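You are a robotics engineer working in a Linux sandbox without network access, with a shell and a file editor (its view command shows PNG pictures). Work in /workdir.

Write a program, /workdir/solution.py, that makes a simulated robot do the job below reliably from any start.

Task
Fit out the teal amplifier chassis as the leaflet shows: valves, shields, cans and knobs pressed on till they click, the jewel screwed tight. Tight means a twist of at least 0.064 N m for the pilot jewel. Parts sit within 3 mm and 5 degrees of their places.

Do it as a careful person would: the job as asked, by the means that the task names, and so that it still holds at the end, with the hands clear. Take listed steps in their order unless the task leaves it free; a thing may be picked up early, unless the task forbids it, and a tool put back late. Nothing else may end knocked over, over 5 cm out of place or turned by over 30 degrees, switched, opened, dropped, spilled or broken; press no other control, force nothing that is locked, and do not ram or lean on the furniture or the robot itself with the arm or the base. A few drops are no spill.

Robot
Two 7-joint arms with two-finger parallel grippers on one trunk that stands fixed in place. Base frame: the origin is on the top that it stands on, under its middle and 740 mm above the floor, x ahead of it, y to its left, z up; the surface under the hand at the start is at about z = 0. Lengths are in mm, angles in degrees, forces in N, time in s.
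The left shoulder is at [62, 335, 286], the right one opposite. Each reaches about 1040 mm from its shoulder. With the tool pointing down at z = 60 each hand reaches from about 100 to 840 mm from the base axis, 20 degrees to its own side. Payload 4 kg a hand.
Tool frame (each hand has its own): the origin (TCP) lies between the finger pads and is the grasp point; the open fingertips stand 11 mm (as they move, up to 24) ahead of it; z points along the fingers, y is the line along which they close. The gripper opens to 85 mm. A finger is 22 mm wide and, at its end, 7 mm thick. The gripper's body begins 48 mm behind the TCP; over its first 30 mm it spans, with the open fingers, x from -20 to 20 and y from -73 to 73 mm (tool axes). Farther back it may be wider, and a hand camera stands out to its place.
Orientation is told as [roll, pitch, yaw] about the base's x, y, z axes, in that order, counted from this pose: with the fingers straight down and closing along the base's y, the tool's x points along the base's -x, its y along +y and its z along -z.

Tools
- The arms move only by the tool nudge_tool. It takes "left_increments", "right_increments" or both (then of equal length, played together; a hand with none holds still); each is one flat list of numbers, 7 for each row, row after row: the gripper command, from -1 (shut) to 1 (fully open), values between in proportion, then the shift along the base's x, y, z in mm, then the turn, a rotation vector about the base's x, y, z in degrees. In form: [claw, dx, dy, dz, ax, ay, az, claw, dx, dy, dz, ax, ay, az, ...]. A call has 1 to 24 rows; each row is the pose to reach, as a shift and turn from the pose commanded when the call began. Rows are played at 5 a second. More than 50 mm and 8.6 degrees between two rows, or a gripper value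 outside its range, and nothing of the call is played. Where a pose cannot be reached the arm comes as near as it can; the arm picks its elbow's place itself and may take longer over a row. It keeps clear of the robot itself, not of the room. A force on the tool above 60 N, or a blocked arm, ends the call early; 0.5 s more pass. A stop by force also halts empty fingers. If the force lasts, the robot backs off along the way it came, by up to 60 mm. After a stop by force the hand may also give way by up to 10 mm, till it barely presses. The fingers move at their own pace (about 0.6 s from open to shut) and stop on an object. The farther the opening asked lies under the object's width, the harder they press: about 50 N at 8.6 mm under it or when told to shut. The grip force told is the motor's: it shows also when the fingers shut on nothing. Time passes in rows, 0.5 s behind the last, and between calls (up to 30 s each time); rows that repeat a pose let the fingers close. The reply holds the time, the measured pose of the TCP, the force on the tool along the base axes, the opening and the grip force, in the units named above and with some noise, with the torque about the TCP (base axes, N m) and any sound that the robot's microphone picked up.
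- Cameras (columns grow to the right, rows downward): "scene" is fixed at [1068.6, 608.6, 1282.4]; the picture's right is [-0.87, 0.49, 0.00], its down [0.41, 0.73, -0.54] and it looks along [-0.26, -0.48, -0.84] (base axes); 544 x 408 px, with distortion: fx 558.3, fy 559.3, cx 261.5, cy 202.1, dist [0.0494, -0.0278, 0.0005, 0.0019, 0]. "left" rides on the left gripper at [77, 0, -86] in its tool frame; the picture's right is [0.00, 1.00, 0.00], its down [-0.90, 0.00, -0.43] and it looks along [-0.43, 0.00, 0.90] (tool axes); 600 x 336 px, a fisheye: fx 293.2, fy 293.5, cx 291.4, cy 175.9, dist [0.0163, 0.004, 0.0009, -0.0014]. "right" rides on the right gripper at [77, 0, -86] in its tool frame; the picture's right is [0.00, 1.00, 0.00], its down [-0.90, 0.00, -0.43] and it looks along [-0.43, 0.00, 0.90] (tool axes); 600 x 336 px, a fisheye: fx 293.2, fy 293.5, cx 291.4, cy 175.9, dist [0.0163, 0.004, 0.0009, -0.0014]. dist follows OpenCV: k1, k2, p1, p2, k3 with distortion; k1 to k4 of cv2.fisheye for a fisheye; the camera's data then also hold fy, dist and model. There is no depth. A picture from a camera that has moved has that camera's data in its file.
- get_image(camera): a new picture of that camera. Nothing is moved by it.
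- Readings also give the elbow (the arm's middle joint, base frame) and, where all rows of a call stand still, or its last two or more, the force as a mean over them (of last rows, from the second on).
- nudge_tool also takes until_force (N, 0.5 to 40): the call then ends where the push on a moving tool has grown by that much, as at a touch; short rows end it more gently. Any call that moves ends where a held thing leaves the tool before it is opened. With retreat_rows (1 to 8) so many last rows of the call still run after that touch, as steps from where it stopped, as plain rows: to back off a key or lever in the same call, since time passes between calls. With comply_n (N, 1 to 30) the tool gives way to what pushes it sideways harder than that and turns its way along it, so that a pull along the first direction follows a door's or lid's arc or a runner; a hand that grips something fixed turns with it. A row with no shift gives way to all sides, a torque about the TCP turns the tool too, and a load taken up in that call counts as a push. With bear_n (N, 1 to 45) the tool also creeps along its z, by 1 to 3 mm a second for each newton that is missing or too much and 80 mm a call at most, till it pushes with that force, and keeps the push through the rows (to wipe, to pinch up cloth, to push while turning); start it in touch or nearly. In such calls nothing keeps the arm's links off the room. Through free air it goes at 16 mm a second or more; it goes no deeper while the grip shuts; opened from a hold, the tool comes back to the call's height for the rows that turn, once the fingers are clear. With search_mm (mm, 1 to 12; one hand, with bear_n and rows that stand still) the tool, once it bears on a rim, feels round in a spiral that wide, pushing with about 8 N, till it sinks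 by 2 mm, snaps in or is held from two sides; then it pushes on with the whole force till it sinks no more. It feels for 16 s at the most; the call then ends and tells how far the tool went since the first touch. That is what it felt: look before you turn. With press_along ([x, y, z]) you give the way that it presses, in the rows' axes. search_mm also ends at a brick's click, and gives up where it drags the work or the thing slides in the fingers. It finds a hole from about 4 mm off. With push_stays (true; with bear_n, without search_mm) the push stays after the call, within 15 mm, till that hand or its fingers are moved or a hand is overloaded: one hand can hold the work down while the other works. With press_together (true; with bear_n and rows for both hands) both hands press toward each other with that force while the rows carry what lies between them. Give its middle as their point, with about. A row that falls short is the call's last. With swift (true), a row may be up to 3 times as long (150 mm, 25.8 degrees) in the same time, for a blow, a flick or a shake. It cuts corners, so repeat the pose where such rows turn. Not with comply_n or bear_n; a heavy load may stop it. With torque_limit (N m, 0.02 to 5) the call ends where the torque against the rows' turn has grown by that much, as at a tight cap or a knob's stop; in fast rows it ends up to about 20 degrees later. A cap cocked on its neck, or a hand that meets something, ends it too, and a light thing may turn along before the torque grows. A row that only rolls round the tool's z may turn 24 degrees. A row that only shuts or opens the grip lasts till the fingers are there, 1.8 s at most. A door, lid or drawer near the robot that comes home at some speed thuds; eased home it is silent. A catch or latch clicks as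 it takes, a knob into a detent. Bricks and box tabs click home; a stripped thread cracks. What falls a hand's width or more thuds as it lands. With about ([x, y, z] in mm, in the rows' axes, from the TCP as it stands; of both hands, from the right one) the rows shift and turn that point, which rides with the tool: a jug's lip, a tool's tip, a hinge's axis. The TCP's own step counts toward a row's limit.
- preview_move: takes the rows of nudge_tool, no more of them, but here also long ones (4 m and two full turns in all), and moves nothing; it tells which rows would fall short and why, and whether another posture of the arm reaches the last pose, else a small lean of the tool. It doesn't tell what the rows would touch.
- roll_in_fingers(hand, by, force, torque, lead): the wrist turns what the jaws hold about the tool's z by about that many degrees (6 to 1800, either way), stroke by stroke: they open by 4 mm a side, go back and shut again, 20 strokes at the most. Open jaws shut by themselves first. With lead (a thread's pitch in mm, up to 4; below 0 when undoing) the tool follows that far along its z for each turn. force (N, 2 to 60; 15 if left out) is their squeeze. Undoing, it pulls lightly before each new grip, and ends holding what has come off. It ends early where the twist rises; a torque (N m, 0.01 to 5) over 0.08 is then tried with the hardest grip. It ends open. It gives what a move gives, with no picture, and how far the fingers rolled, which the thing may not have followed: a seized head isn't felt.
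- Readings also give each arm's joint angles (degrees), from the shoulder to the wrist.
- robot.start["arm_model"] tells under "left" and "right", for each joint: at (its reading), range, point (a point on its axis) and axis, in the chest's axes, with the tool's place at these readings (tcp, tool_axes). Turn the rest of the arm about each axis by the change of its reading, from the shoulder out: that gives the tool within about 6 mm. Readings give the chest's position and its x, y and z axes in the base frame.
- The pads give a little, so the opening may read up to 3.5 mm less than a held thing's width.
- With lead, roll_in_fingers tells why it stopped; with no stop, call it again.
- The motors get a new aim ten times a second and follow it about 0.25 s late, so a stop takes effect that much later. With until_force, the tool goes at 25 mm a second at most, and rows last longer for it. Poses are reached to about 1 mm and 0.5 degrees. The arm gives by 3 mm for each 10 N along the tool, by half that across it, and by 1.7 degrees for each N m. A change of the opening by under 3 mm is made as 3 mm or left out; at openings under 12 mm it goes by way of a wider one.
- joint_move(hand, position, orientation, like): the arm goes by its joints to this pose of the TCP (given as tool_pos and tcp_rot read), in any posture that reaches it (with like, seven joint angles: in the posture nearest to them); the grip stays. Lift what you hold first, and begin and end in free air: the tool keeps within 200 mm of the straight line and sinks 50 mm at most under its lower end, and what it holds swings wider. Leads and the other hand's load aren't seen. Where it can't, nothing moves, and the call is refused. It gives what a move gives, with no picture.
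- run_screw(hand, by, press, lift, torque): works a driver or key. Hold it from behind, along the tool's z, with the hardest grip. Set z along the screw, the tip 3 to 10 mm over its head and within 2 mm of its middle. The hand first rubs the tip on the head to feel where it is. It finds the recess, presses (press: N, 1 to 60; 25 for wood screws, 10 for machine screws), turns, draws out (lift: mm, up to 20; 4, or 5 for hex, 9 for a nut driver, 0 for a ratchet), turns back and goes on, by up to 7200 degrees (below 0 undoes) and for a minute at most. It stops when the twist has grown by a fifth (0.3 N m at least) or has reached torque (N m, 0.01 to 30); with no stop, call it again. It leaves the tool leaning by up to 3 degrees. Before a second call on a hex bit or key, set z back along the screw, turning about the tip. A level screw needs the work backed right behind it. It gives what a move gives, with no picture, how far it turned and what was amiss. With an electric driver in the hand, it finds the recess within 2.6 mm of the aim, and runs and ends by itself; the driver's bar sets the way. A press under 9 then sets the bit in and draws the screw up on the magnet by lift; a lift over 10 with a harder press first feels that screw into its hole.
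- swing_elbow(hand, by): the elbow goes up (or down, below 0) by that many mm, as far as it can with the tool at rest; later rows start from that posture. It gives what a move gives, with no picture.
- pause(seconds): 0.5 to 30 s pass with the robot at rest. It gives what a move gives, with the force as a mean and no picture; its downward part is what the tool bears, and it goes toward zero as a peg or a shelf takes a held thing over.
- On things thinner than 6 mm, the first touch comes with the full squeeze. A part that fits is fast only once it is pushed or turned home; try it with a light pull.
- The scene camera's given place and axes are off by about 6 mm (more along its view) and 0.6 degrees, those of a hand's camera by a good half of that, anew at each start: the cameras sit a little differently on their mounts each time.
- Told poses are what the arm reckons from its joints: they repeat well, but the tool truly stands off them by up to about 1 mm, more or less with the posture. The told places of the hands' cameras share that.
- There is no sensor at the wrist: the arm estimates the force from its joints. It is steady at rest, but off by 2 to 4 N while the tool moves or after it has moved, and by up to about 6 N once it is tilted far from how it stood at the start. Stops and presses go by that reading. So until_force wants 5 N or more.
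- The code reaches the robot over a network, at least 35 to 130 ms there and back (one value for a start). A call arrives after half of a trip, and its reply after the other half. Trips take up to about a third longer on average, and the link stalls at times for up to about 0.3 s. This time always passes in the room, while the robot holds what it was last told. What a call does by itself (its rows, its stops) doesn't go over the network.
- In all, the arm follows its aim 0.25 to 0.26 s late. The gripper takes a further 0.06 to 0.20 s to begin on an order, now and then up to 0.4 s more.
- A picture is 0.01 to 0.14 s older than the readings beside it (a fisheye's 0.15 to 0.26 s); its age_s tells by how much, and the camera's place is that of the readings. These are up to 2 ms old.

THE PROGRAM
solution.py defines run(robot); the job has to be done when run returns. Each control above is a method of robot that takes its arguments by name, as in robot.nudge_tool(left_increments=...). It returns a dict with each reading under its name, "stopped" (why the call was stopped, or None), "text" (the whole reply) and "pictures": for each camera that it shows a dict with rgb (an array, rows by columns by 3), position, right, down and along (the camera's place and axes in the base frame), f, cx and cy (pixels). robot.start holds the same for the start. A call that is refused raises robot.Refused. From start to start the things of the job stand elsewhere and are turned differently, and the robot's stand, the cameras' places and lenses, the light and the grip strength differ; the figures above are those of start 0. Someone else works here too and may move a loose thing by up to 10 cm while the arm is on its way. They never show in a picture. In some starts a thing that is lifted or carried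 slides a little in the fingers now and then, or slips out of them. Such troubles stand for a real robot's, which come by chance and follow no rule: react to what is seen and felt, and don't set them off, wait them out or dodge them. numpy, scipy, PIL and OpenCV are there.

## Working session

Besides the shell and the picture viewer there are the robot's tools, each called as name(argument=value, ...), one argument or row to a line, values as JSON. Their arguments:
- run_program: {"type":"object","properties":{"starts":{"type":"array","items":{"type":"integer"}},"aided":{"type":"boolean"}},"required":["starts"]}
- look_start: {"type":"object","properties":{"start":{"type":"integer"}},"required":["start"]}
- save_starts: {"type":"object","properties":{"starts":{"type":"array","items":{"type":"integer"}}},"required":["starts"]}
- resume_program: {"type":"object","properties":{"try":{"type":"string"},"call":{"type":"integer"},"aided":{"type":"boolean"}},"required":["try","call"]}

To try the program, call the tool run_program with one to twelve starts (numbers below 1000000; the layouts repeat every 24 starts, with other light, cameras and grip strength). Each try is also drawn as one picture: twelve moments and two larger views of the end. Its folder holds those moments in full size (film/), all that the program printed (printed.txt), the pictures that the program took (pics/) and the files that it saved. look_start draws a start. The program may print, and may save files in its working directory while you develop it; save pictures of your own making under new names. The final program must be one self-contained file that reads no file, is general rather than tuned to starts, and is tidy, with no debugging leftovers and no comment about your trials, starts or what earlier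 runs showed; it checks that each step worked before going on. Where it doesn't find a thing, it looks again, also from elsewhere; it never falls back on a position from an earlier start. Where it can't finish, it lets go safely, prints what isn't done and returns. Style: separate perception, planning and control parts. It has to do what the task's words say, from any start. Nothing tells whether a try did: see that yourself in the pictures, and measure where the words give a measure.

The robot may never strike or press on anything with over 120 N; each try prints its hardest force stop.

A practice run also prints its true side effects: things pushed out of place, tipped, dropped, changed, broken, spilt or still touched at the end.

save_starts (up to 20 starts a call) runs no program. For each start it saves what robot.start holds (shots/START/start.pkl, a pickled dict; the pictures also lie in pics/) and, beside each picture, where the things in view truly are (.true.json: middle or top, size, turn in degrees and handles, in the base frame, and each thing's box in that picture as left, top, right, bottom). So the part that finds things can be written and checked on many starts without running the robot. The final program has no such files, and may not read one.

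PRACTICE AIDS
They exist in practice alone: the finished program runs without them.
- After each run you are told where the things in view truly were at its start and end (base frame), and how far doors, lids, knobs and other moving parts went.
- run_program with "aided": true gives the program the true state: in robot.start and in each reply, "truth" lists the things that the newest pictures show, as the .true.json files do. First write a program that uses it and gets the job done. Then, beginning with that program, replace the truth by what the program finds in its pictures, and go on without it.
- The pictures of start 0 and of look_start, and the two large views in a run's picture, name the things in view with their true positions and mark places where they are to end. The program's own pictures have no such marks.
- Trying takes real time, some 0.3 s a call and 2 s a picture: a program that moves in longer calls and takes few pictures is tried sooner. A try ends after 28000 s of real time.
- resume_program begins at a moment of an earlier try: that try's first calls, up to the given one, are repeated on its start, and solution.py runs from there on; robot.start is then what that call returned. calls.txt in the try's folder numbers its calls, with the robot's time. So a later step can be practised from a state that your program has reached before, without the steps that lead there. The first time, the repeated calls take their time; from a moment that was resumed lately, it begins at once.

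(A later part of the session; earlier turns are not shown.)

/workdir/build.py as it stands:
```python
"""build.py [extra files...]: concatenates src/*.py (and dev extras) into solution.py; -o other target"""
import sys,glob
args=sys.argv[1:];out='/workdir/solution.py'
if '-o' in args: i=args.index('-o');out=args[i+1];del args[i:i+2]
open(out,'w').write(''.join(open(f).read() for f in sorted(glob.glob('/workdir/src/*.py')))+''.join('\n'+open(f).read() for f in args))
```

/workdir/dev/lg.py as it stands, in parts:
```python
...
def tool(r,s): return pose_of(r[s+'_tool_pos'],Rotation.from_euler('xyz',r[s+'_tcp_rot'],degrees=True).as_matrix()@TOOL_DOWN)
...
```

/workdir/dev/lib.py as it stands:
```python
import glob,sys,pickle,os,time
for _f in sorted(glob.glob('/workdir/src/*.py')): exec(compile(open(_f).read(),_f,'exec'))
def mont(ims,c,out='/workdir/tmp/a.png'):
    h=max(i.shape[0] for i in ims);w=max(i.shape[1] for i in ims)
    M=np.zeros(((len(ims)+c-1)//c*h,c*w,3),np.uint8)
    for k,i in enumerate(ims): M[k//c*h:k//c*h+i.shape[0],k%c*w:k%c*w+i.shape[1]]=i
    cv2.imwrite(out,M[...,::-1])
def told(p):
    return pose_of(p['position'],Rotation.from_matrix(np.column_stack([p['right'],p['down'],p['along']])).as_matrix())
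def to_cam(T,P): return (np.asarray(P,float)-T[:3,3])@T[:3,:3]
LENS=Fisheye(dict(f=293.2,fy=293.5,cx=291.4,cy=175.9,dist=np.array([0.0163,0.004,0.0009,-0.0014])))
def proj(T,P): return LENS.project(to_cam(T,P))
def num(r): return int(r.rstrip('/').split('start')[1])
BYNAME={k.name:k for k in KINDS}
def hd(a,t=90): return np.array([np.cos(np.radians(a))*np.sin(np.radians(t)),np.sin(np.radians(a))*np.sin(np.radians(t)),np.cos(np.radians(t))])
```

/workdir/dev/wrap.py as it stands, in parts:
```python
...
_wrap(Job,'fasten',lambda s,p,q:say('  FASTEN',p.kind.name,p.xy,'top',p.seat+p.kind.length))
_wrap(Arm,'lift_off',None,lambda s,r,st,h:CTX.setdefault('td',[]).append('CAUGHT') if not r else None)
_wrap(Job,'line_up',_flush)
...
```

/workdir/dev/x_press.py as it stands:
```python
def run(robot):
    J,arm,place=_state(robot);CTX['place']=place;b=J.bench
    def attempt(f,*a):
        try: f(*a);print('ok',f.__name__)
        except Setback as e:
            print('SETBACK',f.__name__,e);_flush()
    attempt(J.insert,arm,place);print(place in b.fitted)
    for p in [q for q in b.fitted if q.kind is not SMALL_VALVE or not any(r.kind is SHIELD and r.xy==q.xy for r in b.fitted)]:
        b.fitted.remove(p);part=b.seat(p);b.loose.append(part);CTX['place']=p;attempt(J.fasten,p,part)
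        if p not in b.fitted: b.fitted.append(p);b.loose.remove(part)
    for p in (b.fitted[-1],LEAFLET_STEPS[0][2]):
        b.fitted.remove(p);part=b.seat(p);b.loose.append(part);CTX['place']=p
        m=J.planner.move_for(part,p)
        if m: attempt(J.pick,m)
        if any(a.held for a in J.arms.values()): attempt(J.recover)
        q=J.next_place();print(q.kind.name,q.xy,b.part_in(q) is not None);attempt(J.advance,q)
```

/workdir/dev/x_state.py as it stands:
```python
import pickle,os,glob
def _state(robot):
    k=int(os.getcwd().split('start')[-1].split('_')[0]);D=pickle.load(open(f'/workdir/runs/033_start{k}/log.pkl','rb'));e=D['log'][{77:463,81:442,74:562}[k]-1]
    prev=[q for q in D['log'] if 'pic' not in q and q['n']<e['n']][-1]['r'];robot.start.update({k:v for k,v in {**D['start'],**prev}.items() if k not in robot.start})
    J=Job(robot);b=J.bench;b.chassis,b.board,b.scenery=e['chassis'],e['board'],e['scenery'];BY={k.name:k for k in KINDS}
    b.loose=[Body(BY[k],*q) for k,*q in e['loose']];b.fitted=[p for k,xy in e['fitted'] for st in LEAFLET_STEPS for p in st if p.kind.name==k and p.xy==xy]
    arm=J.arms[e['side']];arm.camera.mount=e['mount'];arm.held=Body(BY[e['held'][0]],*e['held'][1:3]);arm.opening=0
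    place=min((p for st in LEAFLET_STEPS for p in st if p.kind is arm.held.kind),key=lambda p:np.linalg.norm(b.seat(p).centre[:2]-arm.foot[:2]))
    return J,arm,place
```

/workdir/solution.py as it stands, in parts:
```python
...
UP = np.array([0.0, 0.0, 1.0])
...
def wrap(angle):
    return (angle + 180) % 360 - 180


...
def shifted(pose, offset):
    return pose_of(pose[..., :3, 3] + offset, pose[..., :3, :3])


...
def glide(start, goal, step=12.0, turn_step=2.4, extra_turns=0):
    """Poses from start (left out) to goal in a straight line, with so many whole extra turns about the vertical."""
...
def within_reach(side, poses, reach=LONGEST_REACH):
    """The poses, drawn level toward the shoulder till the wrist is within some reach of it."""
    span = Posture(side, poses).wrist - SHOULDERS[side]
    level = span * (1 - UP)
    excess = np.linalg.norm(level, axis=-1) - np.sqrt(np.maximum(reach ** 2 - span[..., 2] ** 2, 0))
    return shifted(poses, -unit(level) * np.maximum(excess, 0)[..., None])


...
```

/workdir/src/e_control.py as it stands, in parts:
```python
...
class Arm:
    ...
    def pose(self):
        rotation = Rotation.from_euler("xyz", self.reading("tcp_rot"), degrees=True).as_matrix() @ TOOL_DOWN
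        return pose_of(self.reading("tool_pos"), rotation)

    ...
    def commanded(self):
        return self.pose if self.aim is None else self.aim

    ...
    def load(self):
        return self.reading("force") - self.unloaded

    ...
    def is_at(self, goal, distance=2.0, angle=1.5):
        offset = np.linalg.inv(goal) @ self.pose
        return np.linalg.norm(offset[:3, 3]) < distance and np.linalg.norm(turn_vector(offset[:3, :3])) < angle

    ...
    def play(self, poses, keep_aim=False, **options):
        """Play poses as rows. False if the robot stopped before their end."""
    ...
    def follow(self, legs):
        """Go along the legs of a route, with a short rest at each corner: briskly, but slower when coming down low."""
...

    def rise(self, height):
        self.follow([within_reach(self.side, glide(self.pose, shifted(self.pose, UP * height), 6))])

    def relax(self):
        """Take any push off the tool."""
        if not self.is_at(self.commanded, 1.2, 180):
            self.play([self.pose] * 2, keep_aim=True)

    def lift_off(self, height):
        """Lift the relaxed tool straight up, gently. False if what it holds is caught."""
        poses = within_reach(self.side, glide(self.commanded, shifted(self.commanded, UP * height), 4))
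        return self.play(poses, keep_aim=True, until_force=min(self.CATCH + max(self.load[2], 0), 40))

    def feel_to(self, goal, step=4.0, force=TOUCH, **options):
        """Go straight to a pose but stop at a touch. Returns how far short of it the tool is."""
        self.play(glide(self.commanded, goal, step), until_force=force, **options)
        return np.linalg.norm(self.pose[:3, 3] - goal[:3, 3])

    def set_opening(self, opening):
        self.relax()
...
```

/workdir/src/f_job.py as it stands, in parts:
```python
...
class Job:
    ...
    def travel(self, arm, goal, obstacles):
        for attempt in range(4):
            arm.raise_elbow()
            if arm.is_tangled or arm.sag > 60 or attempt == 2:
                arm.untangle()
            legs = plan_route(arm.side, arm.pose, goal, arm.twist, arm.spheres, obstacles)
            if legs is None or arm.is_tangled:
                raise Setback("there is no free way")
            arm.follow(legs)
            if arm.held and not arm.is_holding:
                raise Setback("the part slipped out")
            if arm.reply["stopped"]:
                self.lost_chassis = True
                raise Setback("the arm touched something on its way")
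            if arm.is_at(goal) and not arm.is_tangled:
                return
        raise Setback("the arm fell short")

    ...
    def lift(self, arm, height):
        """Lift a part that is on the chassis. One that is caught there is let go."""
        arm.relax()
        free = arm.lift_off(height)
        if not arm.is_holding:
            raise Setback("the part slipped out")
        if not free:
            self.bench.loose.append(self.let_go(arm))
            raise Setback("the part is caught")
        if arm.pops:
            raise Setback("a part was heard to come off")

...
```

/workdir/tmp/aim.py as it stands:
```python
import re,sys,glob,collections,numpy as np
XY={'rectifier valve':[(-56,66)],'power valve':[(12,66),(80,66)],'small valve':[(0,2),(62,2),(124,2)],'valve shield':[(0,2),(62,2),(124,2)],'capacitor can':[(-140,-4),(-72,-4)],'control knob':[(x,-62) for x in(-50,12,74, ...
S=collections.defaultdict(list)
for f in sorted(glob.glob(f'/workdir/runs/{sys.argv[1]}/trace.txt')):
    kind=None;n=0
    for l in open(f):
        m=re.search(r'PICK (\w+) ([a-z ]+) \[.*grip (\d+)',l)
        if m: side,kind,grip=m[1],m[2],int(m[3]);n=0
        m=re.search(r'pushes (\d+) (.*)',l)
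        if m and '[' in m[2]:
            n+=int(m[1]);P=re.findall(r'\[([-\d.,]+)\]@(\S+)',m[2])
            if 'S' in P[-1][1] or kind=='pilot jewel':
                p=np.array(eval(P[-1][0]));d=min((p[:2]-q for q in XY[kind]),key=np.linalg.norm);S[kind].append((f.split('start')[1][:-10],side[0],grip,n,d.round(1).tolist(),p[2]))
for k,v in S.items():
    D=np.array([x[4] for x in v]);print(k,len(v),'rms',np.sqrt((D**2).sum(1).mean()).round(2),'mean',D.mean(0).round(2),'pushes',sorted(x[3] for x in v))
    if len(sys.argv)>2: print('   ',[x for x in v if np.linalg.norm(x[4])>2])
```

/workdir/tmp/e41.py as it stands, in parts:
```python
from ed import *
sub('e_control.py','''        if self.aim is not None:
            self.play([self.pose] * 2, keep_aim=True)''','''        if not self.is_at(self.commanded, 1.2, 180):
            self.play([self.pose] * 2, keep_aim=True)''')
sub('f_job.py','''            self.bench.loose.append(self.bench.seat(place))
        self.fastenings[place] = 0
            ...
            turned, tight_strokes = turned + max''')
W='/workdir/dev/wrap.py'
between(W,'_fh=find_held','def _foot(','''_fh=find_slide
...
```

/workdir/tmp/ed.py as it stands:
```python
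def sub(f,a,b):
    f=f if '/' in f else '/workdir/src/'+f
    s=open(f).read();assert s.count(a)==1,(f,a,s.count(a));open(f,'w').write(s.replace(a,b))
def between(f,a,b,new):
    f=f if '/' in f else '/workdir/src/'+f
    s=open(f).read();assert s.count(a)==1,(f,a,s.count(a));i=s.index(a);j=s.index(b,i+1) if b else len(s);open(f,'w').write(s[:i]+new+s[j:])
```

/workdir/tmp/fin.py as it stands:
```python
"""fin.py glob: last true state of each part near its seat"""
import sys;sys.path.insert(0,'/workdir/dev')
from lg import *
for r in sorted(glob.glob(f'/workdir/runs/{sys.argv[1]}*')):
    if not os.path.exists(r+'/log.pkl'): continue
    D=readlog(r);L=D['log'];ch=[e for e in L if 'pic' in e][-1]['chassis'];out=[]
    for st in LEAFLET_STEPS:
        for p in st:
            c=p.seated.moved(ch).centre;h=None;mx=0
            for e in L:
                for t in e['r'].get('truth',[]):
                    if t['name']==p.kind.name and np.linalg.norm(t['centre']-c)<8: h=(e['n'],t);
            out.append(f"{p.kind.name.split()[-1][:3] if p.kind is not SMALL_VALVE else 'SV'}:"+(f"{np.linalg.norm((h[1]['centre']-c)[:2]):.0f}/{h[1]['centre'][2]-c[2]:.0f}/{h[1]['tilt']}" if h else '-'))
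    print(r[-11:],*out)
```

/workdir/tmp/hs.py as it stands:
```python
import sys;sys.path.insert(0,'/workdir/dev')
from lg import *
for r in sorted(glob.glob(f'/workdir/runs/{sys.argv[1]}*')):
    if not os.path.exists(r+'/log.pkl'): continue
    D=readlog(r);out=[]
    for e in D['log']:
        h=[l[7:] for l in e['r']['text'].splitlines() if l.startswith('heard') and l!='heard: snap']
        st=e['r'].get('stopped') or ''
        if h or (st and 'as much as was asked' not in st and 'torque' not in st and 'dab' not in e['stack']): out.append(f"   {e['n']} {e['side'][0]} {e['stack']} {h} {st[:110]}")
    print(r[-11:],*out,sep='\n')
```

```bash
cd /workdir && cat runs/040_start77/trace.txt | cut -c1-220; cd dev; python3 lg.py 040_start77 74 110 | cut -c1-260
```

```text
[2 t972]   held err [-1.6, -1.4, 0.1] tilt 0/0 
[2 t972]   refit True [-0.0, -0.0] -88.1
[4 t974]   held err [-1.0, -1.6, -0.1] tilt 0/0 
[4 t974]   refit True [-0.0, 0.0] -88.1
[17 t993]   pushes 2 [0.6,2.2,58.6]@11/2 [0.5,2.5,57.3]@23/6S
[18 t994] ok insert
[18 t994] True
[18 t994]   FASTEN rectifier valve (-56, 66) top 137
[20 t998]   refit True [0.0, -0.0] -88.1
[33 t1018]   pushes 1 157.6@5/4
[34 t1019] ok f
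[34 t1019]   FASTEN power valve (12, 66) top 151
[39 t1034]   refit True [-0.0, -0.0] -88.1
[52 t1055]   pushes 1 172.0@3/4
[53 t1056] ok f
[53 t1056]   FASTEN power valve (80, 66) top 151
[56 t1066]   refit True [-0.0, 0.0] -88.1
[72 t1091]   pushes 1 169.4@8/2
[73 t1092] ok f
[73 t1092]   FASTEN small valve (62, 2) top 113
[76 t1096]   refit True [-0.0, -0.0] -88.1
[90 t1117]   pushes 1 133.1@53/7
[90 t1117] SETBACK f the robot refused: row 1 steps farther than a row can; nothing moved
[90 t1117]   FASTEN small valve (124, 2) top 113
[91 t1118] SETBACK f the arm touched something on its way
[91 t1118]   FASTEN valve shield (0, 2) top 119
[95 t1131]   refit True [0.0, 0.1] -88.1
[108 t1150]   pushes 1 142.8@52/7
[108 t1150] SETBACK f the robot refused: row 1 steps farther than a row can; nothing moved
[108 t1150] PICK right valve shield [603.0, -10.0, 88.0] err [-1.5, -0.9, -0.0] tilt 0/0 sure 0.0 lean 0 grip 0 merit 12.7 -> SEAT
[117 t1169]   pushes 1 CAUGHT
[118 t1171] SETBACK f the part is caught
[118 t1171] rectifier valve (-56, 66) True
[118 t1171]   FASTEN rectifier valve (-56, 66) top 137
[122 t1183]   refit True [-0.0, 0.0] -88.1
[135 t1202]   pushes 1 157.7@5/3
[136 t1203] ok f
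[136 t1203] PICK right power valve [670.0, -88.0, 104.0] err [-0.9, -0.7, -0.5] tilt 0/0 sure 0.0 lean 0 grip 0 merit 13.1 -> SEAT
[145 t1227] SETBACK f a part was heard to come off
[145 t1227]   RECOVER [('right', None, 'heard: pop')]
[148 t1235]   held err [1.3, 0.3, -0.9] tilt 0/1 
[154 t1246] ok f
[154 t1246] rectifier valve (-56, 66) True
[154 t1246]   FASTEN rectifier valve (-56, 66) top 137
[158 t1257]   refit True [0.0, 0.0] -88.1
[171 t1277]   pushes 1 157.3@4/3
[172 t1278] ok f
[172 t1278] cpu 6 calls 172 pics 12 MB 200
74 r travel t1094 [605.3, -72.1, 155.3] [0, 0, 60] rows 8 miss [-0.2, -0.2, 0.0] 0.2 model [630, 0, 70, 146] J [41, 49, 34, 64, -26, 73, -129] F [1, -1, 0] w 23.2  
75 r travel t1096 [605.5, -72.2, 155.7] [0, 0, 60]  J [34, 48, 20, 64, -16, 71, -135] F [0, -1, 1] w 23.2 {'hand': 'right', 'by': 16.53695856676461} 
76 r PIC fasten>press_top>come_over
77 r come_over t1097 [605.4, -72.4, 155.3] [0, 0, 60] rows 2 miss [-0.1, -0.5, 0.0] 0.1 model [630, 0, 70, 146] J [34, 48, 20, 64, -16, 71, -135] F [0, 0, 1] w 23.2  
78 r come_over t1099 [604.8, -71.5, 155.5] [0, 0, 60] rows 2 miss [-0.6, 0.9, 0.2] 0.0 model [630, 0, 70, 145] J [35, 48, 20, 64, -16, 71, -135] F [0, -1, 1] w 12.0  
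79 r press_top t1102 [606.3, -71.9, 133.9] [0, 0, 60] rows 17 miss [0.8, -0.0, 10.6] 0.1 model [621, 0, 66, 146] J [34, 49, 20, 65, -16, 69, -135] F [0, -2, 2] w 12.0 {'until_force': 8.0} stopped in row 16 (right hand): the force on the tool changed by as much
80 r press_top t1104 [606.4, -72.1, 133.7] [0, 0, 60] rows 3 miss [0.1, -0.2, 4.0] 0.2 model [624, 0, 67, 145] J [34, 49, 20, 65, -16, 68, -135] F [-1, -2, 6] w 12.4  
81 r press_top t1105 [606.5, -72.2, 133.5] [0, 0, 60] rows 3 miss [0.1, -0.1, 4.0] 0.1 model [623, 0, 66, 145] J [34, 49, 20, 66, -16, 68, -135] F [-2, -2, 12] w 12.4  
82 r press_top t1106 [606.6, -72.2, 133.4] [0, 0, 60] rows 3 miss [0.2, 0.0, 4.1] 0.1 model [622, 0, 66, 145] J [34, 49, 20, 66, -16, 68, -135] F [-4, -4, 18] w 12.4  
83 r press_top t1107 [606.7, -72.1, 133.4] [0, -1, 60] rows 3 miss [0.6, 0.5, 4.2] 0.2 model [621, 0, 66, 145] J [34, 49, 20, 66, -16, 68, -134] F [-5, -4, 25] w 12.8  
84 r press_top t1108 [606.6, -72.2, 133.3] [0, -1, 60] rows 3 miss [0.6, 0.4, 4.1] 0.3 model [620, 0, 65, 145] J [34, 49, 20, 66, -17, 67, -134] F [-5, -4, 30] w 13.2  
85 r press_top t1110 [606.6, -72.3, 133.2] [0, -1, 60] rows 3 miss [0.8, 0.3, 4.1] 0.0 model [619, 0, 65, 145] J [34, 48, 20, 66, -17, 67, -134] F [-7, -4, 36] w 13.2  
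86 r press_top t1111 [605.4, -70.3, 129.3] [0, -1, 60] rows 3 miss [0.1, 2.6, 0.3] 0.6 model [618, 0, 65, 145] J [35, 48, 20, 67, -17, 66, -134] F [-6, -2, 35] w 26.4  
87 r press_top t1113 [607.3, -70.5, 133.1] [-1, -1, 60] rows 3 miss [2.7, -0.1, 8.0] 0.3 model [615, 0, 63, 145] J [35, 48, 20, 67, -17, 66, -135] F [-8, -4, 46] w 12.0  
88 r press_top t1114 [606.8, -70.6, 133.0] [-1, -2, 60] rows 3 miss [0.9, 0.4, 2.7] 0.3 model [616, 0, 64, 146] J [35, 48, 20, 67, -17, 66, -135] F [-7, -4, 49] w 12.0  
89 r press_top t1116 [606.4, -71.0, 133.2] [-1, -2, 60] rows 3 miss [0.7, 0.1, 2.3] 0.2 model [615, 0, 64, 146] J [35, 48, 20, 68, -17, 65, -134] F [-6, -4, 52] w 12.4  
90 r press_top t1117 [606.2, -71.3, 133.1] [-1, -2, 60] rows 3 miss [0.9, 0.1, 2.0] 0.2 model [613, 0, 63, 146] J [35, 48, 20, 68, -17, 65, -134] F [-6, -3, 54] w 12.4  
91 r travel t1118 [606.7, -132.4, 155.1] [0, 0, 60] rows 7 miss [-8.4, -2.8, -40.0] 1.9 model [618, 1, 70, 140] J [30, 44, 21, 70, -16, 68, -129] F [0, 0, -2] w 10.4  stopped in row 5 (right hand): the held thing left the tool; the commanded pose is now the me
92 r travel t1124 [604.9, -68.2, 160.4] [0, 0, -143] rows 24 miss [-0.1, 0.0, -0.0] 0.3 model [632, 0, 71, -11] J [19, 48, -15, 62, 12, 71, 4] F [0, 0, -1] w 10.4  
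93 r travel t1129 [603.3, -10.2, 165.0] [0, 0, 0] rows 23 miss [-0.1, -0.3, -0.2] 0.1 model [659, 0, 76, -149] J [14, 57, -45, 52, 37, 82, 131] F [-1, 0, -2] w 10.4  
94 r travel t1131 [603.2, -10.0, 165.1] [0, 0, 0]  J [23, 52, -18, 53, 14, 77, 142] F [0, -1, -2] w 10.4 {'hand': 'right', 'by': 35.78419467340723} 
95 r PIC fasten>press_top>come_over
96 r come_over t1132 [603.3, -10.2, 164.9] [0, 0, 0] rows 2 miss [-0.2, -0.3, -0.3] 0.1 model [659, 0, 76, -149] J [23, 52, -18, 53, 14, 77, 142] F [0, -1, -2] w 10.4  
97 r come_over t1134 [603.3, -10.0, 165.0] [0, 0, 0] rows 2 miss [0.0, 0.2, 0.1] 0.5 model [658, 0, 76, -149] J [24, 52, -18, 53, 15, 77, 142] F [-1, -1, -2] w 16.4  
98 r press_top t1137 [604.1, -9.9, 143.2] [0, 0, 0] rows 16 miss [0.6, -0.0, 10.0] 0.1 model [651, 0, 71, -149] J [23, 53, -18, 55, 15, 74, 142] F [0, 0, 0] w 16.4 {'until_force': 8.0} stopped in row 15 (right hand): the force on the tool changed by as much as
99 r press_top t1138 [604.1, -9.8, 143.1] [0, 0, 0] rows 3 miss [0.0, 0.1, 4.1] 0.1 model [653, 0, 72, -149] J [23, 53, -18, 55, 15, 74, 142] F [-2, -1, 4] w 16.4  
100 r press_top t1140 [604.1, -9.7, 143.1] [0, 0, 0] rows 3 miss [0.0, 0.1, 4.2] 0.1 model [652, 0, 72, -149] J [23, 53, -18, 55, 15, 74, 142] F [-4, -2, 10] w 16.4  
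101 r press_top t1141 [604.1, -9.5, 143.0] [0, 0, 0] rows 3 miss [0.2, 0.3, 4.1] 0.1 model [652, 0, 72, -149] J [23, 53, -18, 55, 15, 73, 142] F [-6, -3, 16] w 16.8  
102 r press_top t1142 [604.0, -9.5, 142.9] [0, 0, 0] rows 3 miss [0.6, 0.3, 4.1] 0.2 model [651, 0, 72, -149] J [23, 53, -18, 56, 15, 73, 142] F [-6, -3, 22] w 16.8  
103 r press_top t1143 [604.0, -9.5, 142.9] [0, -1, 0] rows 3 miss [0.8, 0.4, 4.2] 0.2 model [650, 0, 71, -149] J [23, 53, -18, 56, 15, 72, 141] F [-6, -4, 27] w 17.2  
104 r press_top t1144 [603.9, -9.4, 142.8] [0, -1, 0] rows 3 miss [0.8, 0.5, 4.1] 0.2 model [648, 0, 71, -149] J [23, 53, -18, 56, 15, 72, 141] F [-7, -4, 32] w 17.2  
105 r press_top t1146 [603.8, -9.4, 142.8] [0, -1, 0] rows 3 miss [0.9, 0.5, 4.2] 0.2 model [647, 0, 70, -149] J [23, 52, -18, 57, 15, 72, 141] F [-7, -4, 37] w 17.2  
106 r press_top t1147 [603.8, -9.4, 142.8] [0, -1, 0] rows 3 miss [1.0, 0.5, 4.2] 0.2 model [646, 0, 70, -149] J [23, 52, -18, 57, 15, 72, 141] F [-7, -4, 42] w 17.2  
107 r press_top t1149 [603.8, -10.0, 142.9] [0, -1, 0] rows 3 miss [1.0, -0.1, 3.3] 0.2 model [645, 0, 70, -149] J [23, 52, -18, 57, 15, 71, 141] F [-7, -5, 46] w 15.6  
108 r press_top t1150 [603.7, -10.0, 142.8] [1, -1, 0] rows 3 miss [0.9, 0.6, 2.0] 0.2 model [645, 0, 70, -149] J [23, 52, -18, 58, 15, 71, 141] F [-6, -5, 50] w 15.6  
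109 r pick t1151 [603.5, -10.5, 143.2] [0, -1, 0] rows 2 miss [-6.3, -3.8, -38.1] 1.7 model [654, 0, 73, -149] J [23, 52, -18, 58, 16, 71, 141] F [0, 0, 1] w 13.2  
110 r pick t1153 [603.2, -10.0, 142.1] [1, -1, 0] rows 2 miss [-0.3, 0.5, -1.1] 0.3 model [645, 0, 70, -149] J [23, 52, -18, 58, 15, 71, 141] F [0, 1, -1] w 49.2  
```

```bash
cd /workdir/tmp && cat > e42.py <<'E'
from ed import *
between('e_control.py','    def rise(','    def feel_to(','''    def relax(self):
        """Take any push off the tool."""
        if not self.is_at(self.commanded, 1.2, 180):
            self.play([*glide(self.commanded, self.pose, 20), self.pose], keep_aim=True)

    def rise(self, height):
        self.relax()
        self.follow([within_reach(self.side, glide(self.pose, shifted(self.pose, UP * height), 6))])

    def lift_to(self, level):
        """Lift the relaxed tool straight up to a level, gently at first. False if what it holds is caught."""
        rises = np.linspace(0, np.sqrt(max(level - self.commanded[2, 3], 1)), 2 + int(2.5 * np.sqrt(abs(level - self.pose[2, 3]))))[1:] ** 2
        poses = within_reach(self.side, shifted(self.commanded, UP * rises[:, None]))
        return self.play(poses, keep_aim=True, until_force=min(self.CATCH + max(self.load[2], 0), 40))

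''')
sub('e_control.py','''        rises = np.linspace(0, np.sqrt(max(level - self.commanded[2, 3], 1)), 2 + int(2.5 * np.sqrt(abs(level - self.pose[2, 3]))))[1:] ** 2
''','''        root = np.sqrt(max(level - self.commanded[2, 3], 1))
        rises = np.linspace(0, root, 1 + int(2.5 * root))[1:] ** 2
''')
sub('f_job.py','''        free = arm.lift_off(height)
''','''        level = arm.pose[2, 3] + height
        free = arm.lift_to(level) or arm.pops and arm.lift_to(level)
''')
sub('f_job.py','''            if arm.reply["stopped"]:
                self.lost''','''            if arm.reply["stopped"] and "left the tool" not in arm.reply["stopped"]:
                self.lost''')
sub('/workdir/dev/wrap.py',"'lift_off'","'lift_to'")
E
python3 e42.py; cd ..; python3 build.py dev/x_state.py dev/x_press.py dev/wrap.py && python3 -m py_compile solution.py
```

```text
(no output)
```

resume_program(
  try="033_start77",
  call=463,
  aided=true,
)

```text
start 77: the program ran to its end; ended at 1275 s after 180 calls; force stops 0; side effects: none; picture: runs/041_start77/film.png
truly, at the start (base frame, mm): valve amplifier chassis middle [602.0, -9.0, 62.0], turned -88.0 degrees; small valve middle [713.0, 413.0, 10.0], turned -98.0 degrees; small valve middle [642.0, 407.0, 10.0], turned 101.0 degrees; small valve middle [519.0, 380.0, 22.0], turned -120.0 degrees; valve shield middle [526.0, 218.0, 25.0], turned -111.0 degrees; valve shield middle [721.0, 252.0, 25.0], turned -116.0 degrees; valve shield middle [446.0, -377.0, 13.0], turned 72.0 degrees; power valve middle [367.0, -232.0, 18.0], turned 145.0 degrees; power valve middle [525.0, 270.0, 60.0], turned -90.0 degrees; rectifier valve middle [540.0, -390.0, 23.0], turned -120.0 degrees; capacitor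 can middle [568.0, -309.0, 28.0], turned 135.0 degrees; capacitor can middle [736.0, -304.0, 28.0], turned 141.0 degrees; control knob middle [715.0, -398.0, 10.0], turned 6.0 degrees; control knob middle [819.0, -335.0, 10.0], turned 174.0 degrees; control knob middle [565.0, 339.0, 22.0], turned -43.0 degrees; control knob middle [749.0, 319.0, 22.0], turned -126.0 degrees
truly, at the end (base frame, mm): valve amplifier chassis middle [603.0, -9.0, 62.0], turned -88.0 degrees; small valve middle [608.0, -70.0, 86.0], turned 151.0 degrees; small valve middle [610.0, -132.0, 86.0], turned -154.0 degrees; small valve middle [605.0, -9.0, 86.0], turned -139.0 degrees; valve shield middle [527.0, 219.0, 25.0], turned -111.0 degrees; valve shield middle [722.0, 253.0, 25.0], turned -116.0 degrees; valve shield middle [605.0, -9.0, 88.0], turned -167.0 degrees; power valve middle [672.0, -86.0, 105.0], turned -131.0 degrees; power valve middle [670.0, -19.0, 105.0], turned 175.0 degrees; rectifier valve middle [668.0, 49.0, 98.0], turned 158.0 degrees; capacitor can middle [568.0, -308.0, 28.0], turned 140.0 degrees; capacitor can middle [737.0, -304.0, 28.0], turned 141.0 degrees; control knob middle [715.0, -398.0, 10.0], turned 6.0 degrees; control knob middle [819.0, -335.0, 10.0], turned 174.0 degrees; control knob middle [566.0, 339.0, 22.0], turned -43.0 degrees; control knob middle [750.0, 319.0, 22.0], turned -126.0 degrees
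[16] ok insert
[16] True
[32] ok f
[51] ok f
[69] ok f
[87] ok f
[105] ok f
[124] ok f
[133] SETBACK f the part is caught
[133] valve shield (0, 2) True
[152] ok f
[162] SETBACK f the part is caught
[162] power valve (80, 66) True
[180] ok f
[180] cpu 5 calls 180 pics 12 MB 193
```

```bash
cd /workdir && python3 build.py dev/wrap.py && python3 -m py_compile solution.py; tail -1 nets/n7.log; free -m
```

```text
17750 5579 ce 0.6102 off 6.37 axis 0.285
               total        used        free      shared  buff/cache   available
Mem:            3984        1383        2352          13         505        2601
Swap:              0           0           0
```

run_program(
  starts=[84,85,86,87,88,89],
  aided=true,
)

```text
start 84: the program ran to its end; ended at 2019 s after 976 calls; force stops 0; side effects: none; picture: runs/042_start84/film.png
truly, at the start (base frame, mm): valve amplifier chassis middle [565.0, -40.0, 62.0], turned 90.0 degrees; small valve middle [438.0, 306.0, 22.0], turned 119.0 degrees; small valve middle [703.0, 160.0, 22.0], turned 12.0 degrees; small valve middle [528.0, 368.0, 10.0], turned 127.0 degrees; valve shield middle [637.0, 369.0, 13.0], turned 158.0 degrees; valve shield middle [600.0, 285.0, 25.0], turned 146.0 degrees; valve shield middle [760.0, -444.0, 13.0], turned -152.0 degrees; power valve middle [632.0, -337.0, 30.0], turned 54.0 degrees; power valve middle [475.0, 220.0, 60.0], turned -90.0 degrees; rectifier valve middle [402.0, -292.0, 16.0], turned 31.0 degrees; capacitor can middle [491.0, -434.0, 23.0], turned -56.0 degrees; capacitor can middle [555.0, -415.0, 28.0], turned 78.0 degrees; control knob middle [720.0, -257.0, 22.0], turned -173.0 degrees; control knob middle [609.0, -465.0, 12.0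], turned 178.0 degrees; control knob middle [523.0, 301.0, 22.0], turned -174.0 degrees; control knob middle [630.0, 224.0, 22.0], turned -87.0 degrees
truly, at the end (base frame, mm): valve amplifier chassis middle [566.0, -40.0, 62.0], turned 90.0 degrees; valve shield middle [564.0, 22.0, 88.0], turned 91.0 degrees; valve shield middle [564.0, -40.0, 88.0], turned -56.0 degrees; valve shield middle [564.0, 84.0, 88.0], turned 153.0 degrees; power valve middle [500.0, 40.0, 105.0], turned 101.0 degrees; power valve middle [500.0, -28.0, 105.0], turned 111.0 degrees; rectifier valve middle [500.0, -96.0, 98.0], turned 132.0 degrees; capacitor can middle [570.0, -112.0, 88.0], turned -52.0 degrees; capacitor can middle [570.0, -180.0, 88.0], turned -68.0 degrees; control knob middle [628.0, -90.0, 70.0], turned -59.0 degrees; control knob middle [628.0, 96.0, 70.0], turned 52.0 degrees; control knob middle [628.0, 34.0, 70.0], turned -173.0 degrees; control knob middle [628.0, -28.0, 70.0], turned -115.0 degrees; pilot jewel middle [632.0, -180.0, 71.0], turned -142.0 degrees; red patch lead middle [600.0, -496.0, 3.0]; green patch plug middle [393.0, 424.0, 7.0], turned 80.0 degrees
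[502] capacitor can: the chassis is not where it was
[716] pilot jewel: no part is at hand
[976] All parts are fitted.
[976] cpu 145 calls 976 pics 232 MB 348

start 85: the program ran to its end; ended at 2000 s after 928 calls; force stops 0; side effects: none; picture: runs/042_start85/film.png
truly, at the start (base frame, mm): valve amplifier chassis middle [533.0, -16.0, 62.0], turned -99.0 degrees; small valve middle [594.0, 280.0, 22.0], turned -95.0 degrees; small valve middle [523.0, 392.0, 10.0], turned -102.0 degrees; small valve middle [594.0, 336.0, 22.0], turned 35.0 degrees; valve shield middle [625.0, 220.0, 43.0], turned -90.0 degrees; valve shield middle [629.0, 370.0, 13.0], turned -48.0 degrees; valve shield middle [528.0, -452.0, 13.0], turned 135.0 degrees; power valve middle [737.0, -317.0, 30.0], turned -109.0 degrees; power valve middle [408.0, 311.0, 24.0], turned 146.0 degrees; rectifier valve middle [727.0, -239.0, 28.0], turned 97.0 degrees; capacitor can middle [341.0, -292.0, 16.0], turned 13.0 degrees; capacitor can middle [364.0, -193.0, 16.0], turned -62.0 degrees; control knob middle [666.0, -419.0, 22.0], turned 115.0 degrees; control knob middle [646.0, -327.0, 22.0], turned -4.0 degrees; control knob middle [674.0, 249.0, 22.0], turned -87.0 degrees; control knob middle [700.0, 152.0, 22.0], turned 24.0 degrees
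truly, at the end (base frame, mm): valve amplifier chassis middle [534.0, -16.0, 62.0], turned -99.0 degrees; valve shield middle [536.0, -16.0, 88.0], turned 102.0 degrees; valve shield middle [516.0, -138.0, 88.0], turned 43.0 degrees; valve shield middle [526.0, -77.0, 88.0], turned 132.0 degrees; power valve middle [597.0, -38.0, 105.0], turned -50.0 degrees; power valve middle [586.0, -105.0, 105.0], turned -168.0 degrees; rectifier valve middle [608.0, 29.0, 98.0], turned -79.0 degrees; capacitor can middle [552.0, 123.0, 88.0], turned -42.0 degrees; capacitor can middle [541.0, 56.0, 88.0], turned -108.0 degrees; control knob middle [461.0, -79.0, 70.0], turned 171.0 degrees; control knob middle [471.0, -18.0, 70.0], turned 167.0 degrees; control knob middle [481.0, 44.0, 70.0], turned 33.0 degrees; control knob middle [451.0, -140.0, 70.0], turned -143.0 degrees; pilot jewel middle [491.0, 133.0, 71.0], turned 61.0 degrees; red patch lead middle [600.0, -496.0, 3.0]; green patch plug middle [393.0, 424.0, 7.0], turned 80.0 degrees
[510] capacitor can: the chassis is not where it was
[926] All parts are fitted.
[926] cpu 141 calls 926 pics 196 MB 287

start 86: the program ran to its end; ended at 1852 s after 904 calls; force stops 0; side effects: none; picture: runs/042_start86/film.png
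truly, at the start (base frame, mm): valve amplifier chassis middle [595.0, -16.0, 62.0], turned 79.0 degrees; small valve middle [512.0, 308.0, 22.0], turned -22.0 degrees; small valve middle [674.0, 255.0, 22.0], turned -93.0 degrees; small valve middle [585.0, 297.0, 22.0], turned -141.0 degrees; valve shield middle [446.0, 364.0, 18.0], turned 133.0 degrees; valve shield middle [647.0, 324.0, 25.0], turned -164.0 degrees; valve shield middle [577.0, -282.0, 25.0], turned -156.0 degrees; power valve middle [383.0, -305.0, 18.0], turned 114.0 degrees; power valve middle [475.0, 220.0, 60.0], turned -90.0 degrees; rectifier valve middle [722.0, -326.0, 28.0], turned -42.0 degrees; capacitor can middle [436.0, -489.0, 16.0], turned 44.0 degrees; capacitor can middle [657.0, -379.0, 28.0], turned 13.0 degrees; control knob middle [566.0, -456.0, 12.0], turned -56.0 degrees; control knob middle [762.0, -425.0, 15.0], turned 47.0 degrees; control knob middle [700.0, 220.0, 22.0], turned -90.0 degrees; control knob middle [575.0, 360.0, 10.0], turned 147.0 degrees
truly, at the end (base frame, mm): valve amplifier chassis middle [596.0, -16.0, 62.0], turned 79.0 degrees; valve shield middle [594.0, -16.0, 88.0], turned 69.0 degrees; valve shield middle [618.0, 106.0, 88.0], turned 76.0 degrees; valve shield middle [606.0, 45.0, 88.0], turned 11.0 degrees; power valve middle [547.0, 75.0, 105.0], turned -69.0 degrees; power valve middle [534.0, 9.0, 105.0], turned 161.0 degrees; rectifier valve middle [520.0, -58.0, 98.0], turned 161.0 degrees; capacitor can middle [586.0, -87.0, 88.0], turned -125.0 degrees; capacitor can middle [573.0, -154.0, 88.0], turned -135.0 degrees; control knob middle [671.0, 45.0, 70.0], turned 22.0 degrees; control knob middle [659.0, -16.0, 70.0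], turned 40.0 degrees; control knob middle [683.0, 105.0, 70.0], turned 105.0 degrees; control knob middle [647.0, -77.0, 70.0], turned 72.0 degrees; pilot jewel middle [634.0, -166.0, 71.0], turned 83.0 degrees; red patch lead middle [600.0, -496.0, 3.0]; green patch plug middle [393.0, 424.0, 7.0], turned 80.0 degrees
[904] All parts are fitted.
[904] cpu 122 calls 904 pics 189 MB 261

start 87: the program ran to its end; ended at 2600 s after 1249 calls; force stops 0; side effects: none; picture: runs/042_start87/film.png
truly, at the start (base frame, mm): valve amplifier chassis middle [666.0, 1.0, 62.0], turned -91.0 degrees; small valve middle [496.0, 423.0, 10.0], turned 50.0 degrees; small valve middle [612.0, 226.0, 22.0], turned 107.0 degrees; small valve middle [532.0, 381.0, 22.0], turned 124.0 degrees; valve shield middle [697.0, 280.0, 25.0], turned -56.0 degrees; valve shield middle [651.0, 369.0, 25.0], turned -73.0 degrees; valve shield middle [569.0, -358.0, 25.0], turned 3.0 degrees; power valve middle [438.0, -180.0, 18.0], turned 177.0 degrees; power valve middle [525.0, 270.0, 60.0], turned -90.0 degrees; rectifier valve middle [424.0, -274.0, 16.0], turned -138.0 degrees; capacitor can middle [768.0, -297.0, 28.0], turned -7.0 degrees; capacitor can middle [493.0, -338.0, 28.0], turned 14.0 degrees; control knob middle [546.0, -409.0, 10.0], turned 43.0 degrees; control knob middle [792.0, -396.0, 10.0], turned 21.0 degrees; control knob middle [700.0, 232.0, 22.0], turned -66.0 degrees; control knob middle [727.0, 425.0, 12.0], turned 180.0 degrees
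truly, at the end (base frame, mm): valve amplifier chassis middle [667.0, 1.0, 62.0], turned -91.0 degrees; small valve middle [668.0, -61.0, 86.0], turned -147.0 degrees; small valve middle [667.0, -123.0, 86.0], turned -93.0 degrees; small valve middle [669.0, 1.0, 86.0], turned 161.0 degrees; valve shield middle [667.0, -123.0, 88.0], turned -148.0 degrees; valve shield middle [668.0, -61.0, 88.0], turned -167.0 degrees; valve shield middle [669.0, 1.0, 88.0], turned 119.0 degrees; power valve middle [732.0, -80.0, 105.0], turned -160.0 degrees; power valve middle [733.0, -12.0, 105.0], turned 157.0 degrees; rectifier valve middle [734.0, 56.0, 98.0], turned 15.0 degrees; capacitor can middle [666.0, 141.0, 88.0], turned -37.0 degrees; capacitor can middle [665.0, 73.0, 88.0], turned 142.0 degrees; control knob middle [605.0, -10.0, 70.0], turned 148.0 degrees; control knob middle [602.0, -134.0, 70.0], turned 52.0 degrees; control knob middle [606.0, 52.0, 70.0], turned -171.0 degrees; control knob middle [604.0, -72.0, 70.0], turned 122.0 degrees
[352] small valve: the chassis is not where it was
[598] capacitor can: the part slipped out
[617] capacitor can: the part slipped out
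[841] capacitor can: the part did not find the mouth of its mount
[863] capacitor can: the part is not where it was
[874] capacitor can: the part is not where it was
[1095] control knob: the part has slid in the fingers
[1197] control knob: no part is at hand
[1249] All parts are fitted.
[1249] cpu 179 calls 1249 pics 277 MB 315

start 88: the program ran to its end; ended at 1792 s after 863 calls; force stops 0; side effects: none; picture: runs/042_start88/film.png
truly, at the start (base frame, mm): valve amplifier chassis middle [674.0, 55.0, 62.0], turned -168.0 degrees; small valve middle [701.0, 261.0, 22.0], turned 106.0 degrees; small valve middle [691.0, 390.0, 22.0], turned -66.0 degrees; small valve middle [568.0, 262.0, 22.0], turned -92.0 degrees; valve shield middle [633.0, 272.0, 25.0], turned -98.0 degrees; valve shield middle [538.0, 454.0, 21.0], turned 178.0 degrees; valve shield middle [751.0, -260.0, 25.0], turned -137.0 degrees; power valve middle [733.0, -340.0, 18.0], turned -91.0 degrees; power valve middle [755.0, 406.0, 30.0], turned -19.0 degrees; rectifier valve middle [642.0, -365.0, 16.0], turned -80.0 degrees; capacitor can middle [747.0, -144.0, 28.0], turned -139.0 degrees; capacitor can middle [826.0, -213.0, 28.0], turned -94.0 degrees; control knob middle [539.0, -182.0, 22.0], turned 30.0 degrees; control knob middle [531.0, -353.0, 10.0], turned -40.0 degrees; control knob middle [643.0, 468.0, 10.0], turned 150.0 degrees; control knob middle [772.0, 304.0, 22.0], turned -54.0 degrees
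truly, at the end (base frame, mm): valve amplifier chassis middle [675.0, 55.0, 62.0], turned -168.0 degrees; small valve middle [615.0, 39.0, 86.0], turned 176.0 degrees; small valve middle [555.0, 26.0, 86.0], turned 101.0 degrees; small valve middle [676.0, 53.0, 86.0], turned 102.0 degrees; valve shield middle [615.0, 39.0, 88.0], turned 152.0 degrees; valve shield middle [555.0, 26.0, 88.0], turned 60.0 degrees; valve shield middle [676.0, 53.0, 88.0], turned 57.0 degrees; power valve middle [678.0, -12.0, 105.0], turned -103.0 degrees; power valve middle [611.0, -27.0, 105.0], turned 123.0 degrees; rectifier valve middle [744.0, 2.0, 98.0], turned -93.0 degrees; capacitor can middle [811.0, 89.0, 88.0], turned 80.0 degrees; capacitor can middle [745.0, 74.0, 88.0], turned 93.0 degrees; control knob middle [590.0, 99.0, 70.0], turned -180.0 degrees; control knob middle [650.0, 113.0, 70.0], turned 165.0 degrees; control knob middle [529.0, 86.0, 70.0], turned 125.0 degrees; control knob middle [711.0, 126.0, 70.0], turned -147.0 degrees
[863] All parts are fitted.
[863] cpu 105 calls 863 pics 165 MB 254

start 89: the program ran to its end; ended at 1959 s after 979 calls; force stops 0; side effects: none; picture: runs/042_start89/film.png
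truly, at the start (base frame, mm): valve amplifier chassis middle [567.0, 51.0, 62.0], turned -4.0 degrees; small valve middle [443.0, 327.0, 22.0], turned 71.0 degrees; small valve middle [594.0, 357.0, 10.0], turned -113.0 degrees; small valve middle [608.0, 194.0, 22.0], turned 84.0 degrees; valve shield middle [585.0, 250.0, 25.0], turned 133.0 degrees; valve shield middle [665.0, 261.0, 25.0], turned 88.0 degrees; valve shield middle [544.0, -257.0, 25.0], turned -119.0 degrees; power valve middle [625.0, -465.0, 20.0], turned 179.0 degrees; power valve middle [475.0, 220.0, 60.0], turned -90.0 degrees; rectifier valve middle [332.0, -257.0, 16.0], turned -8.0 degrees; capacitor can middle [739.0, -449.0, 16.0], turned -147.0 degrees; capacitor can middle [442.0, -347.0, 27.0], turned -94.0 degrees; control knob middle [503.0, -330.0, 22.0], turned 5.0 degrees; control knob middle [490.0, -442.0, 12.0], turned 178.0 degrees; control knob middle [520.0, 360.0, 10.0], turned -159.0 degrees; control knob middle [703.0, 360.0, 10.0], turned 139.0 degrees
truly, at the end (base frame, mm): valve amplifier chassis middle [568.0, 51.0, 62.0], turned -4.0 degrees; small valve middle [630.0, 48.0, 86.0], turned -64.0 degrees; small valve middle [568.0, 53.0, 86.0], turned -139.0 degrees; valve shield middle [692.0, 44.0, 88.0], turned -71.0 degrees; valve shield middle [568.0, 53.0, 88.0], turned -55.0 degrees; valve shield middle [630.0, 48.0, 88.0], turned -138.0 degrees; power valve middle [585.0, 116.0, 105.0], turned 120.0 degrees; power valve middle [653.0, 111.0, 105.0], turned 89.0 degrees; rectifier valve middle [517.0, 121.0, 98.0], turned -15.0 degrees; capacitor can middle [496.0, 52.0, 88.0], turned -76.0 degrees; capacitor can middle [428.0, 58.0, 88.0], turned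 -128.0 degrees; control knob middle [699.0, -21.0, 70.0], turned 139.0 degrees; control knob middle [513.0, -7.0, 70.0], turned 40.0 degrees; control knob middle [575.0, -12.0, 70.0], turned -28.0 degrees; control knob middle [637.0, -16.0, 70.0], turned -153.0 degrees; pilot jewel middle [423.0, -4.0, 71.0], turned -63.0 degrees
[262] power valve: the part did not find the mouth of its mount
[292] power valve: the part has slid in the fingers
[979] All parts are fitted.
[979] cpu 137 calls 979 pics 175 MB 266
```

```bash
cd /workdir && tail -1 nets/n7.log; python3 tmp/aim.py '042*' v; python3 tmp/fin.py 042; python3 tmp/hs.py 042 | cut -c1-170; for s in 84 85 87; do grep -B4 -A3 "chassis is not where" runs/042_start$s/trace.txt | cut -c1-200; echo; done
```

```text
24000 7774 ce 0.5217 off 5.69 axis 0.271
rectifier valve 5 rms 1.47 mean [-0.02 -0.08] pushes [3, 3, 3, 3, 4]
    [('89', 'l', 60, 4, [0.2, -2.8], np.float64(57.0))]
power valve 12 rms 1.06 mean [0.04 0.38] pushes [3, 3, 3, 3, 3, 3, 3, 3, 3, 3, 3, 3]
    []
small valve 18 rms 1.08 mean [0.33 0.37] pushes [3, 3, 3, 3, 3, 3, 3, 3, 3, 3, 3, 3, 3, 3, 3, 3, 4, 5]
    [('89', 'l', 60, 3, [2.0, -0.7], np.float64(58.7))]
valve shield 18 rms 1.41 mean [0.71 0.15] pushes [2, 2, 3, 3, 3, 3, 3, 3, 3, 3, 3, 3, 3, 3, 3, 3, 3, 3]
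    [('85', 'l', 60, 3, [1.7, 1.2], np.float64(55.7)), ('89', 'l', 60, 3, [3.0, 0.4], np.float64(58.0))]
capacitor can 11 rms 1.63 mean [0.4  0.05] pushes [3, 3, 3, 3, 3, 3, 3, 3, 3, 3, 5]
    [('87', 'r', 45, 3, [0.1, 2.5], np.float64(58.8)), ('89', 'l', 45, 5, [2.5, -0.6], np.float64(57.6)), ('89', 'l', 60, 3, [1.0, -2.9], np.float64(54.8))]
pilot jewel 6 rms 0.76 mean [-0.2  -0.28] pushes [1, 1, 1, 2, 2, 2]
    []
control knob 24 rms 2.04 mean [ 0.27 -0.13] pushes [2, 2, 2, 2, 2, 2, 2, 2, 2, 2, 3, 3, 3, 3, 3, 3, 3, 3, 3, 3, 3, 3, 3, 3]
    [('85', 'r', 0, 3, [0.3, 2.4], np.float64(59.7)), ('87', 'l', 0, 3, [-0.2, 2.6], np.float64(60.1)), ('87', 'r', 0, 3, [-0.5, 2.7], np.float64(59.9)), ('87', 'r', 15, 2, [-0.6, 2.1], np.float64(58.0)), ('88', 'r', 15, 3, [2.2, -3.2], np.float64(56.3)), ('88', 'r', 15, 3, [2.8, -4.3], np.float64(56.4)), ('89', 'l', 0, 2, [0.1, -3.2], np.float64(58.4))]
042_start84 val:1/1/0 val:1/1/0 val:1/1/0 SV:1/1/0 SV:1/1/0 SV:1/1/0 shi:1/0/0 shi:1/0/0 shi:1/0/0 can:1/1/0 can:1/1/0 jew:- kno:1/0/0 kno:1/0/0 kno:1/0/0 kno:1/0/0
042_start85 val:1/1/0 val:1/1/0 val:1/1/0 SV:1/1/0 SV:1/1/0 SV:1/1/0 shi:1/0/0 shi:1/0/0 shi:1/0/0 can:1/1/0 can:1/1/0 jew:- kno:1/0/0 kno:2/0/0 kno:1/0/0 kno:1/0/0
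042_start86 val:1/1/0 val:1/1/0 val:1/1/0 SV:1/1/0 SV:1/1/0 SV:1/1/0 shi:1/0/0 shi:1/0/0 shi:1/0/0 can:1/1/0 can:1/1/0 jew:- kno:1/0/0 kno:1/0/0 kno:0/0/0 kno:1/0/0
042_start87 val:1/1/0 val:1/1/0 val:2/1/0 SV:1/1/0 SV:1/1/0 SV:1/1/0 shi:1/0/0 shi:1/0/0 shi:1/0/0 can:1/1/0 can:2/1/0 jew:- kno:1/0/0 kno:1/0/0 kno:1/0/0 kno:1/0/0
042_start88 val:1/1/0 val:1/1/0 val:1/1/0 SV:1/1/1 SV:0/1/1 SV:1/1/1 shi:1/0/0 shi:0/0/0 shi:1/0/0 can:1/1/0 can:1/1/0 jew:- kno:1/0/0 kno:1/0/0 kno:1/0/0 kno:1/0/0
042_start89 val:1/1/0 val:1/1/0 val:1/1/0 SV:1/1/0 SV:1/1/0 SV:1/1/0 shi:1/0/0 shi:1/0/0 shi:1/0/0 can:1/1/0 can:2/1/0 jew:- kno:1/0/0 kno:1/0/0 kno:1/0/0 kno:1/0/0
042_start84
042_start85
042_start86
042_start87
   596 r pick [] stopped in row 4 (right hand): the held thing left the tool; the commanded pose is now the measured one
   616 r pick [] stopped in row 4 (right hand): the held thing left the tool; the commanded pose is now the measured one
042_start88
   153 r insert [] stopped in row 3 (right hand): the arm was blocked (hand on something outside); the commanded pose is now the 
042_start89
[500 t1035]   held err [-0.2, -0.7, 0.1] tilt 0/1 
[500 t1035]   refit True [0.2, 0.1] 90.1
[502 t1038]   held err [0.5, -0.6, -0.0] tilt 0/1 
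[502 t1038]   refit False [0.0, 0.0] 90.1
[502 t1038] capacitor can: the chassis is not where it was
[502 t1038]   RECOVER [('left', None, 'heard: snap')]
[559 t1153]   survey 15 9
[562 t1163]   held err [0.5, -0.2, -0.3] tilt 0/1 

[508 t1090]   held err [0.2, -0.1, 0.6] tilt 0/1 
[508 t1090]   refit True [-0.0, 0.1] -99.2
[510 t1093]   held err [-0.6, -0.6, 0.4] tilt 0/1 
[510 t1093]   refit False [0.0, 0.0] -99.2
[510 t1093] capacitor can: the chassis is not where it was
[510 t1093]   RECOVER [('right', None, 'heard: snap')]
[566 t1210]   survey 15 9
[569 t1219]   held err [-0.6, -0.5, 0.1] tilt 0/2 

[350 t734]   held err [-0.0, -0.1, 0.6] tilt 0/0 
[350 t734]   refit True [0.0, -0.0] -91.2
[352 t738]   held err [-0.1, 0.6, 0.6] tilt 0/0 
[352 t738]   refit False [0.0, -0.0] -91.2
[352 t738] small valve: the chassis is not where it was
[352 t738]   RECOVER []
[406 t850]   UNTANGLE right [57.0, -45.0, 91.0, 113.0, 12.0, 74.0, 73.0] 102
[414 t868]   survey 16 5
```

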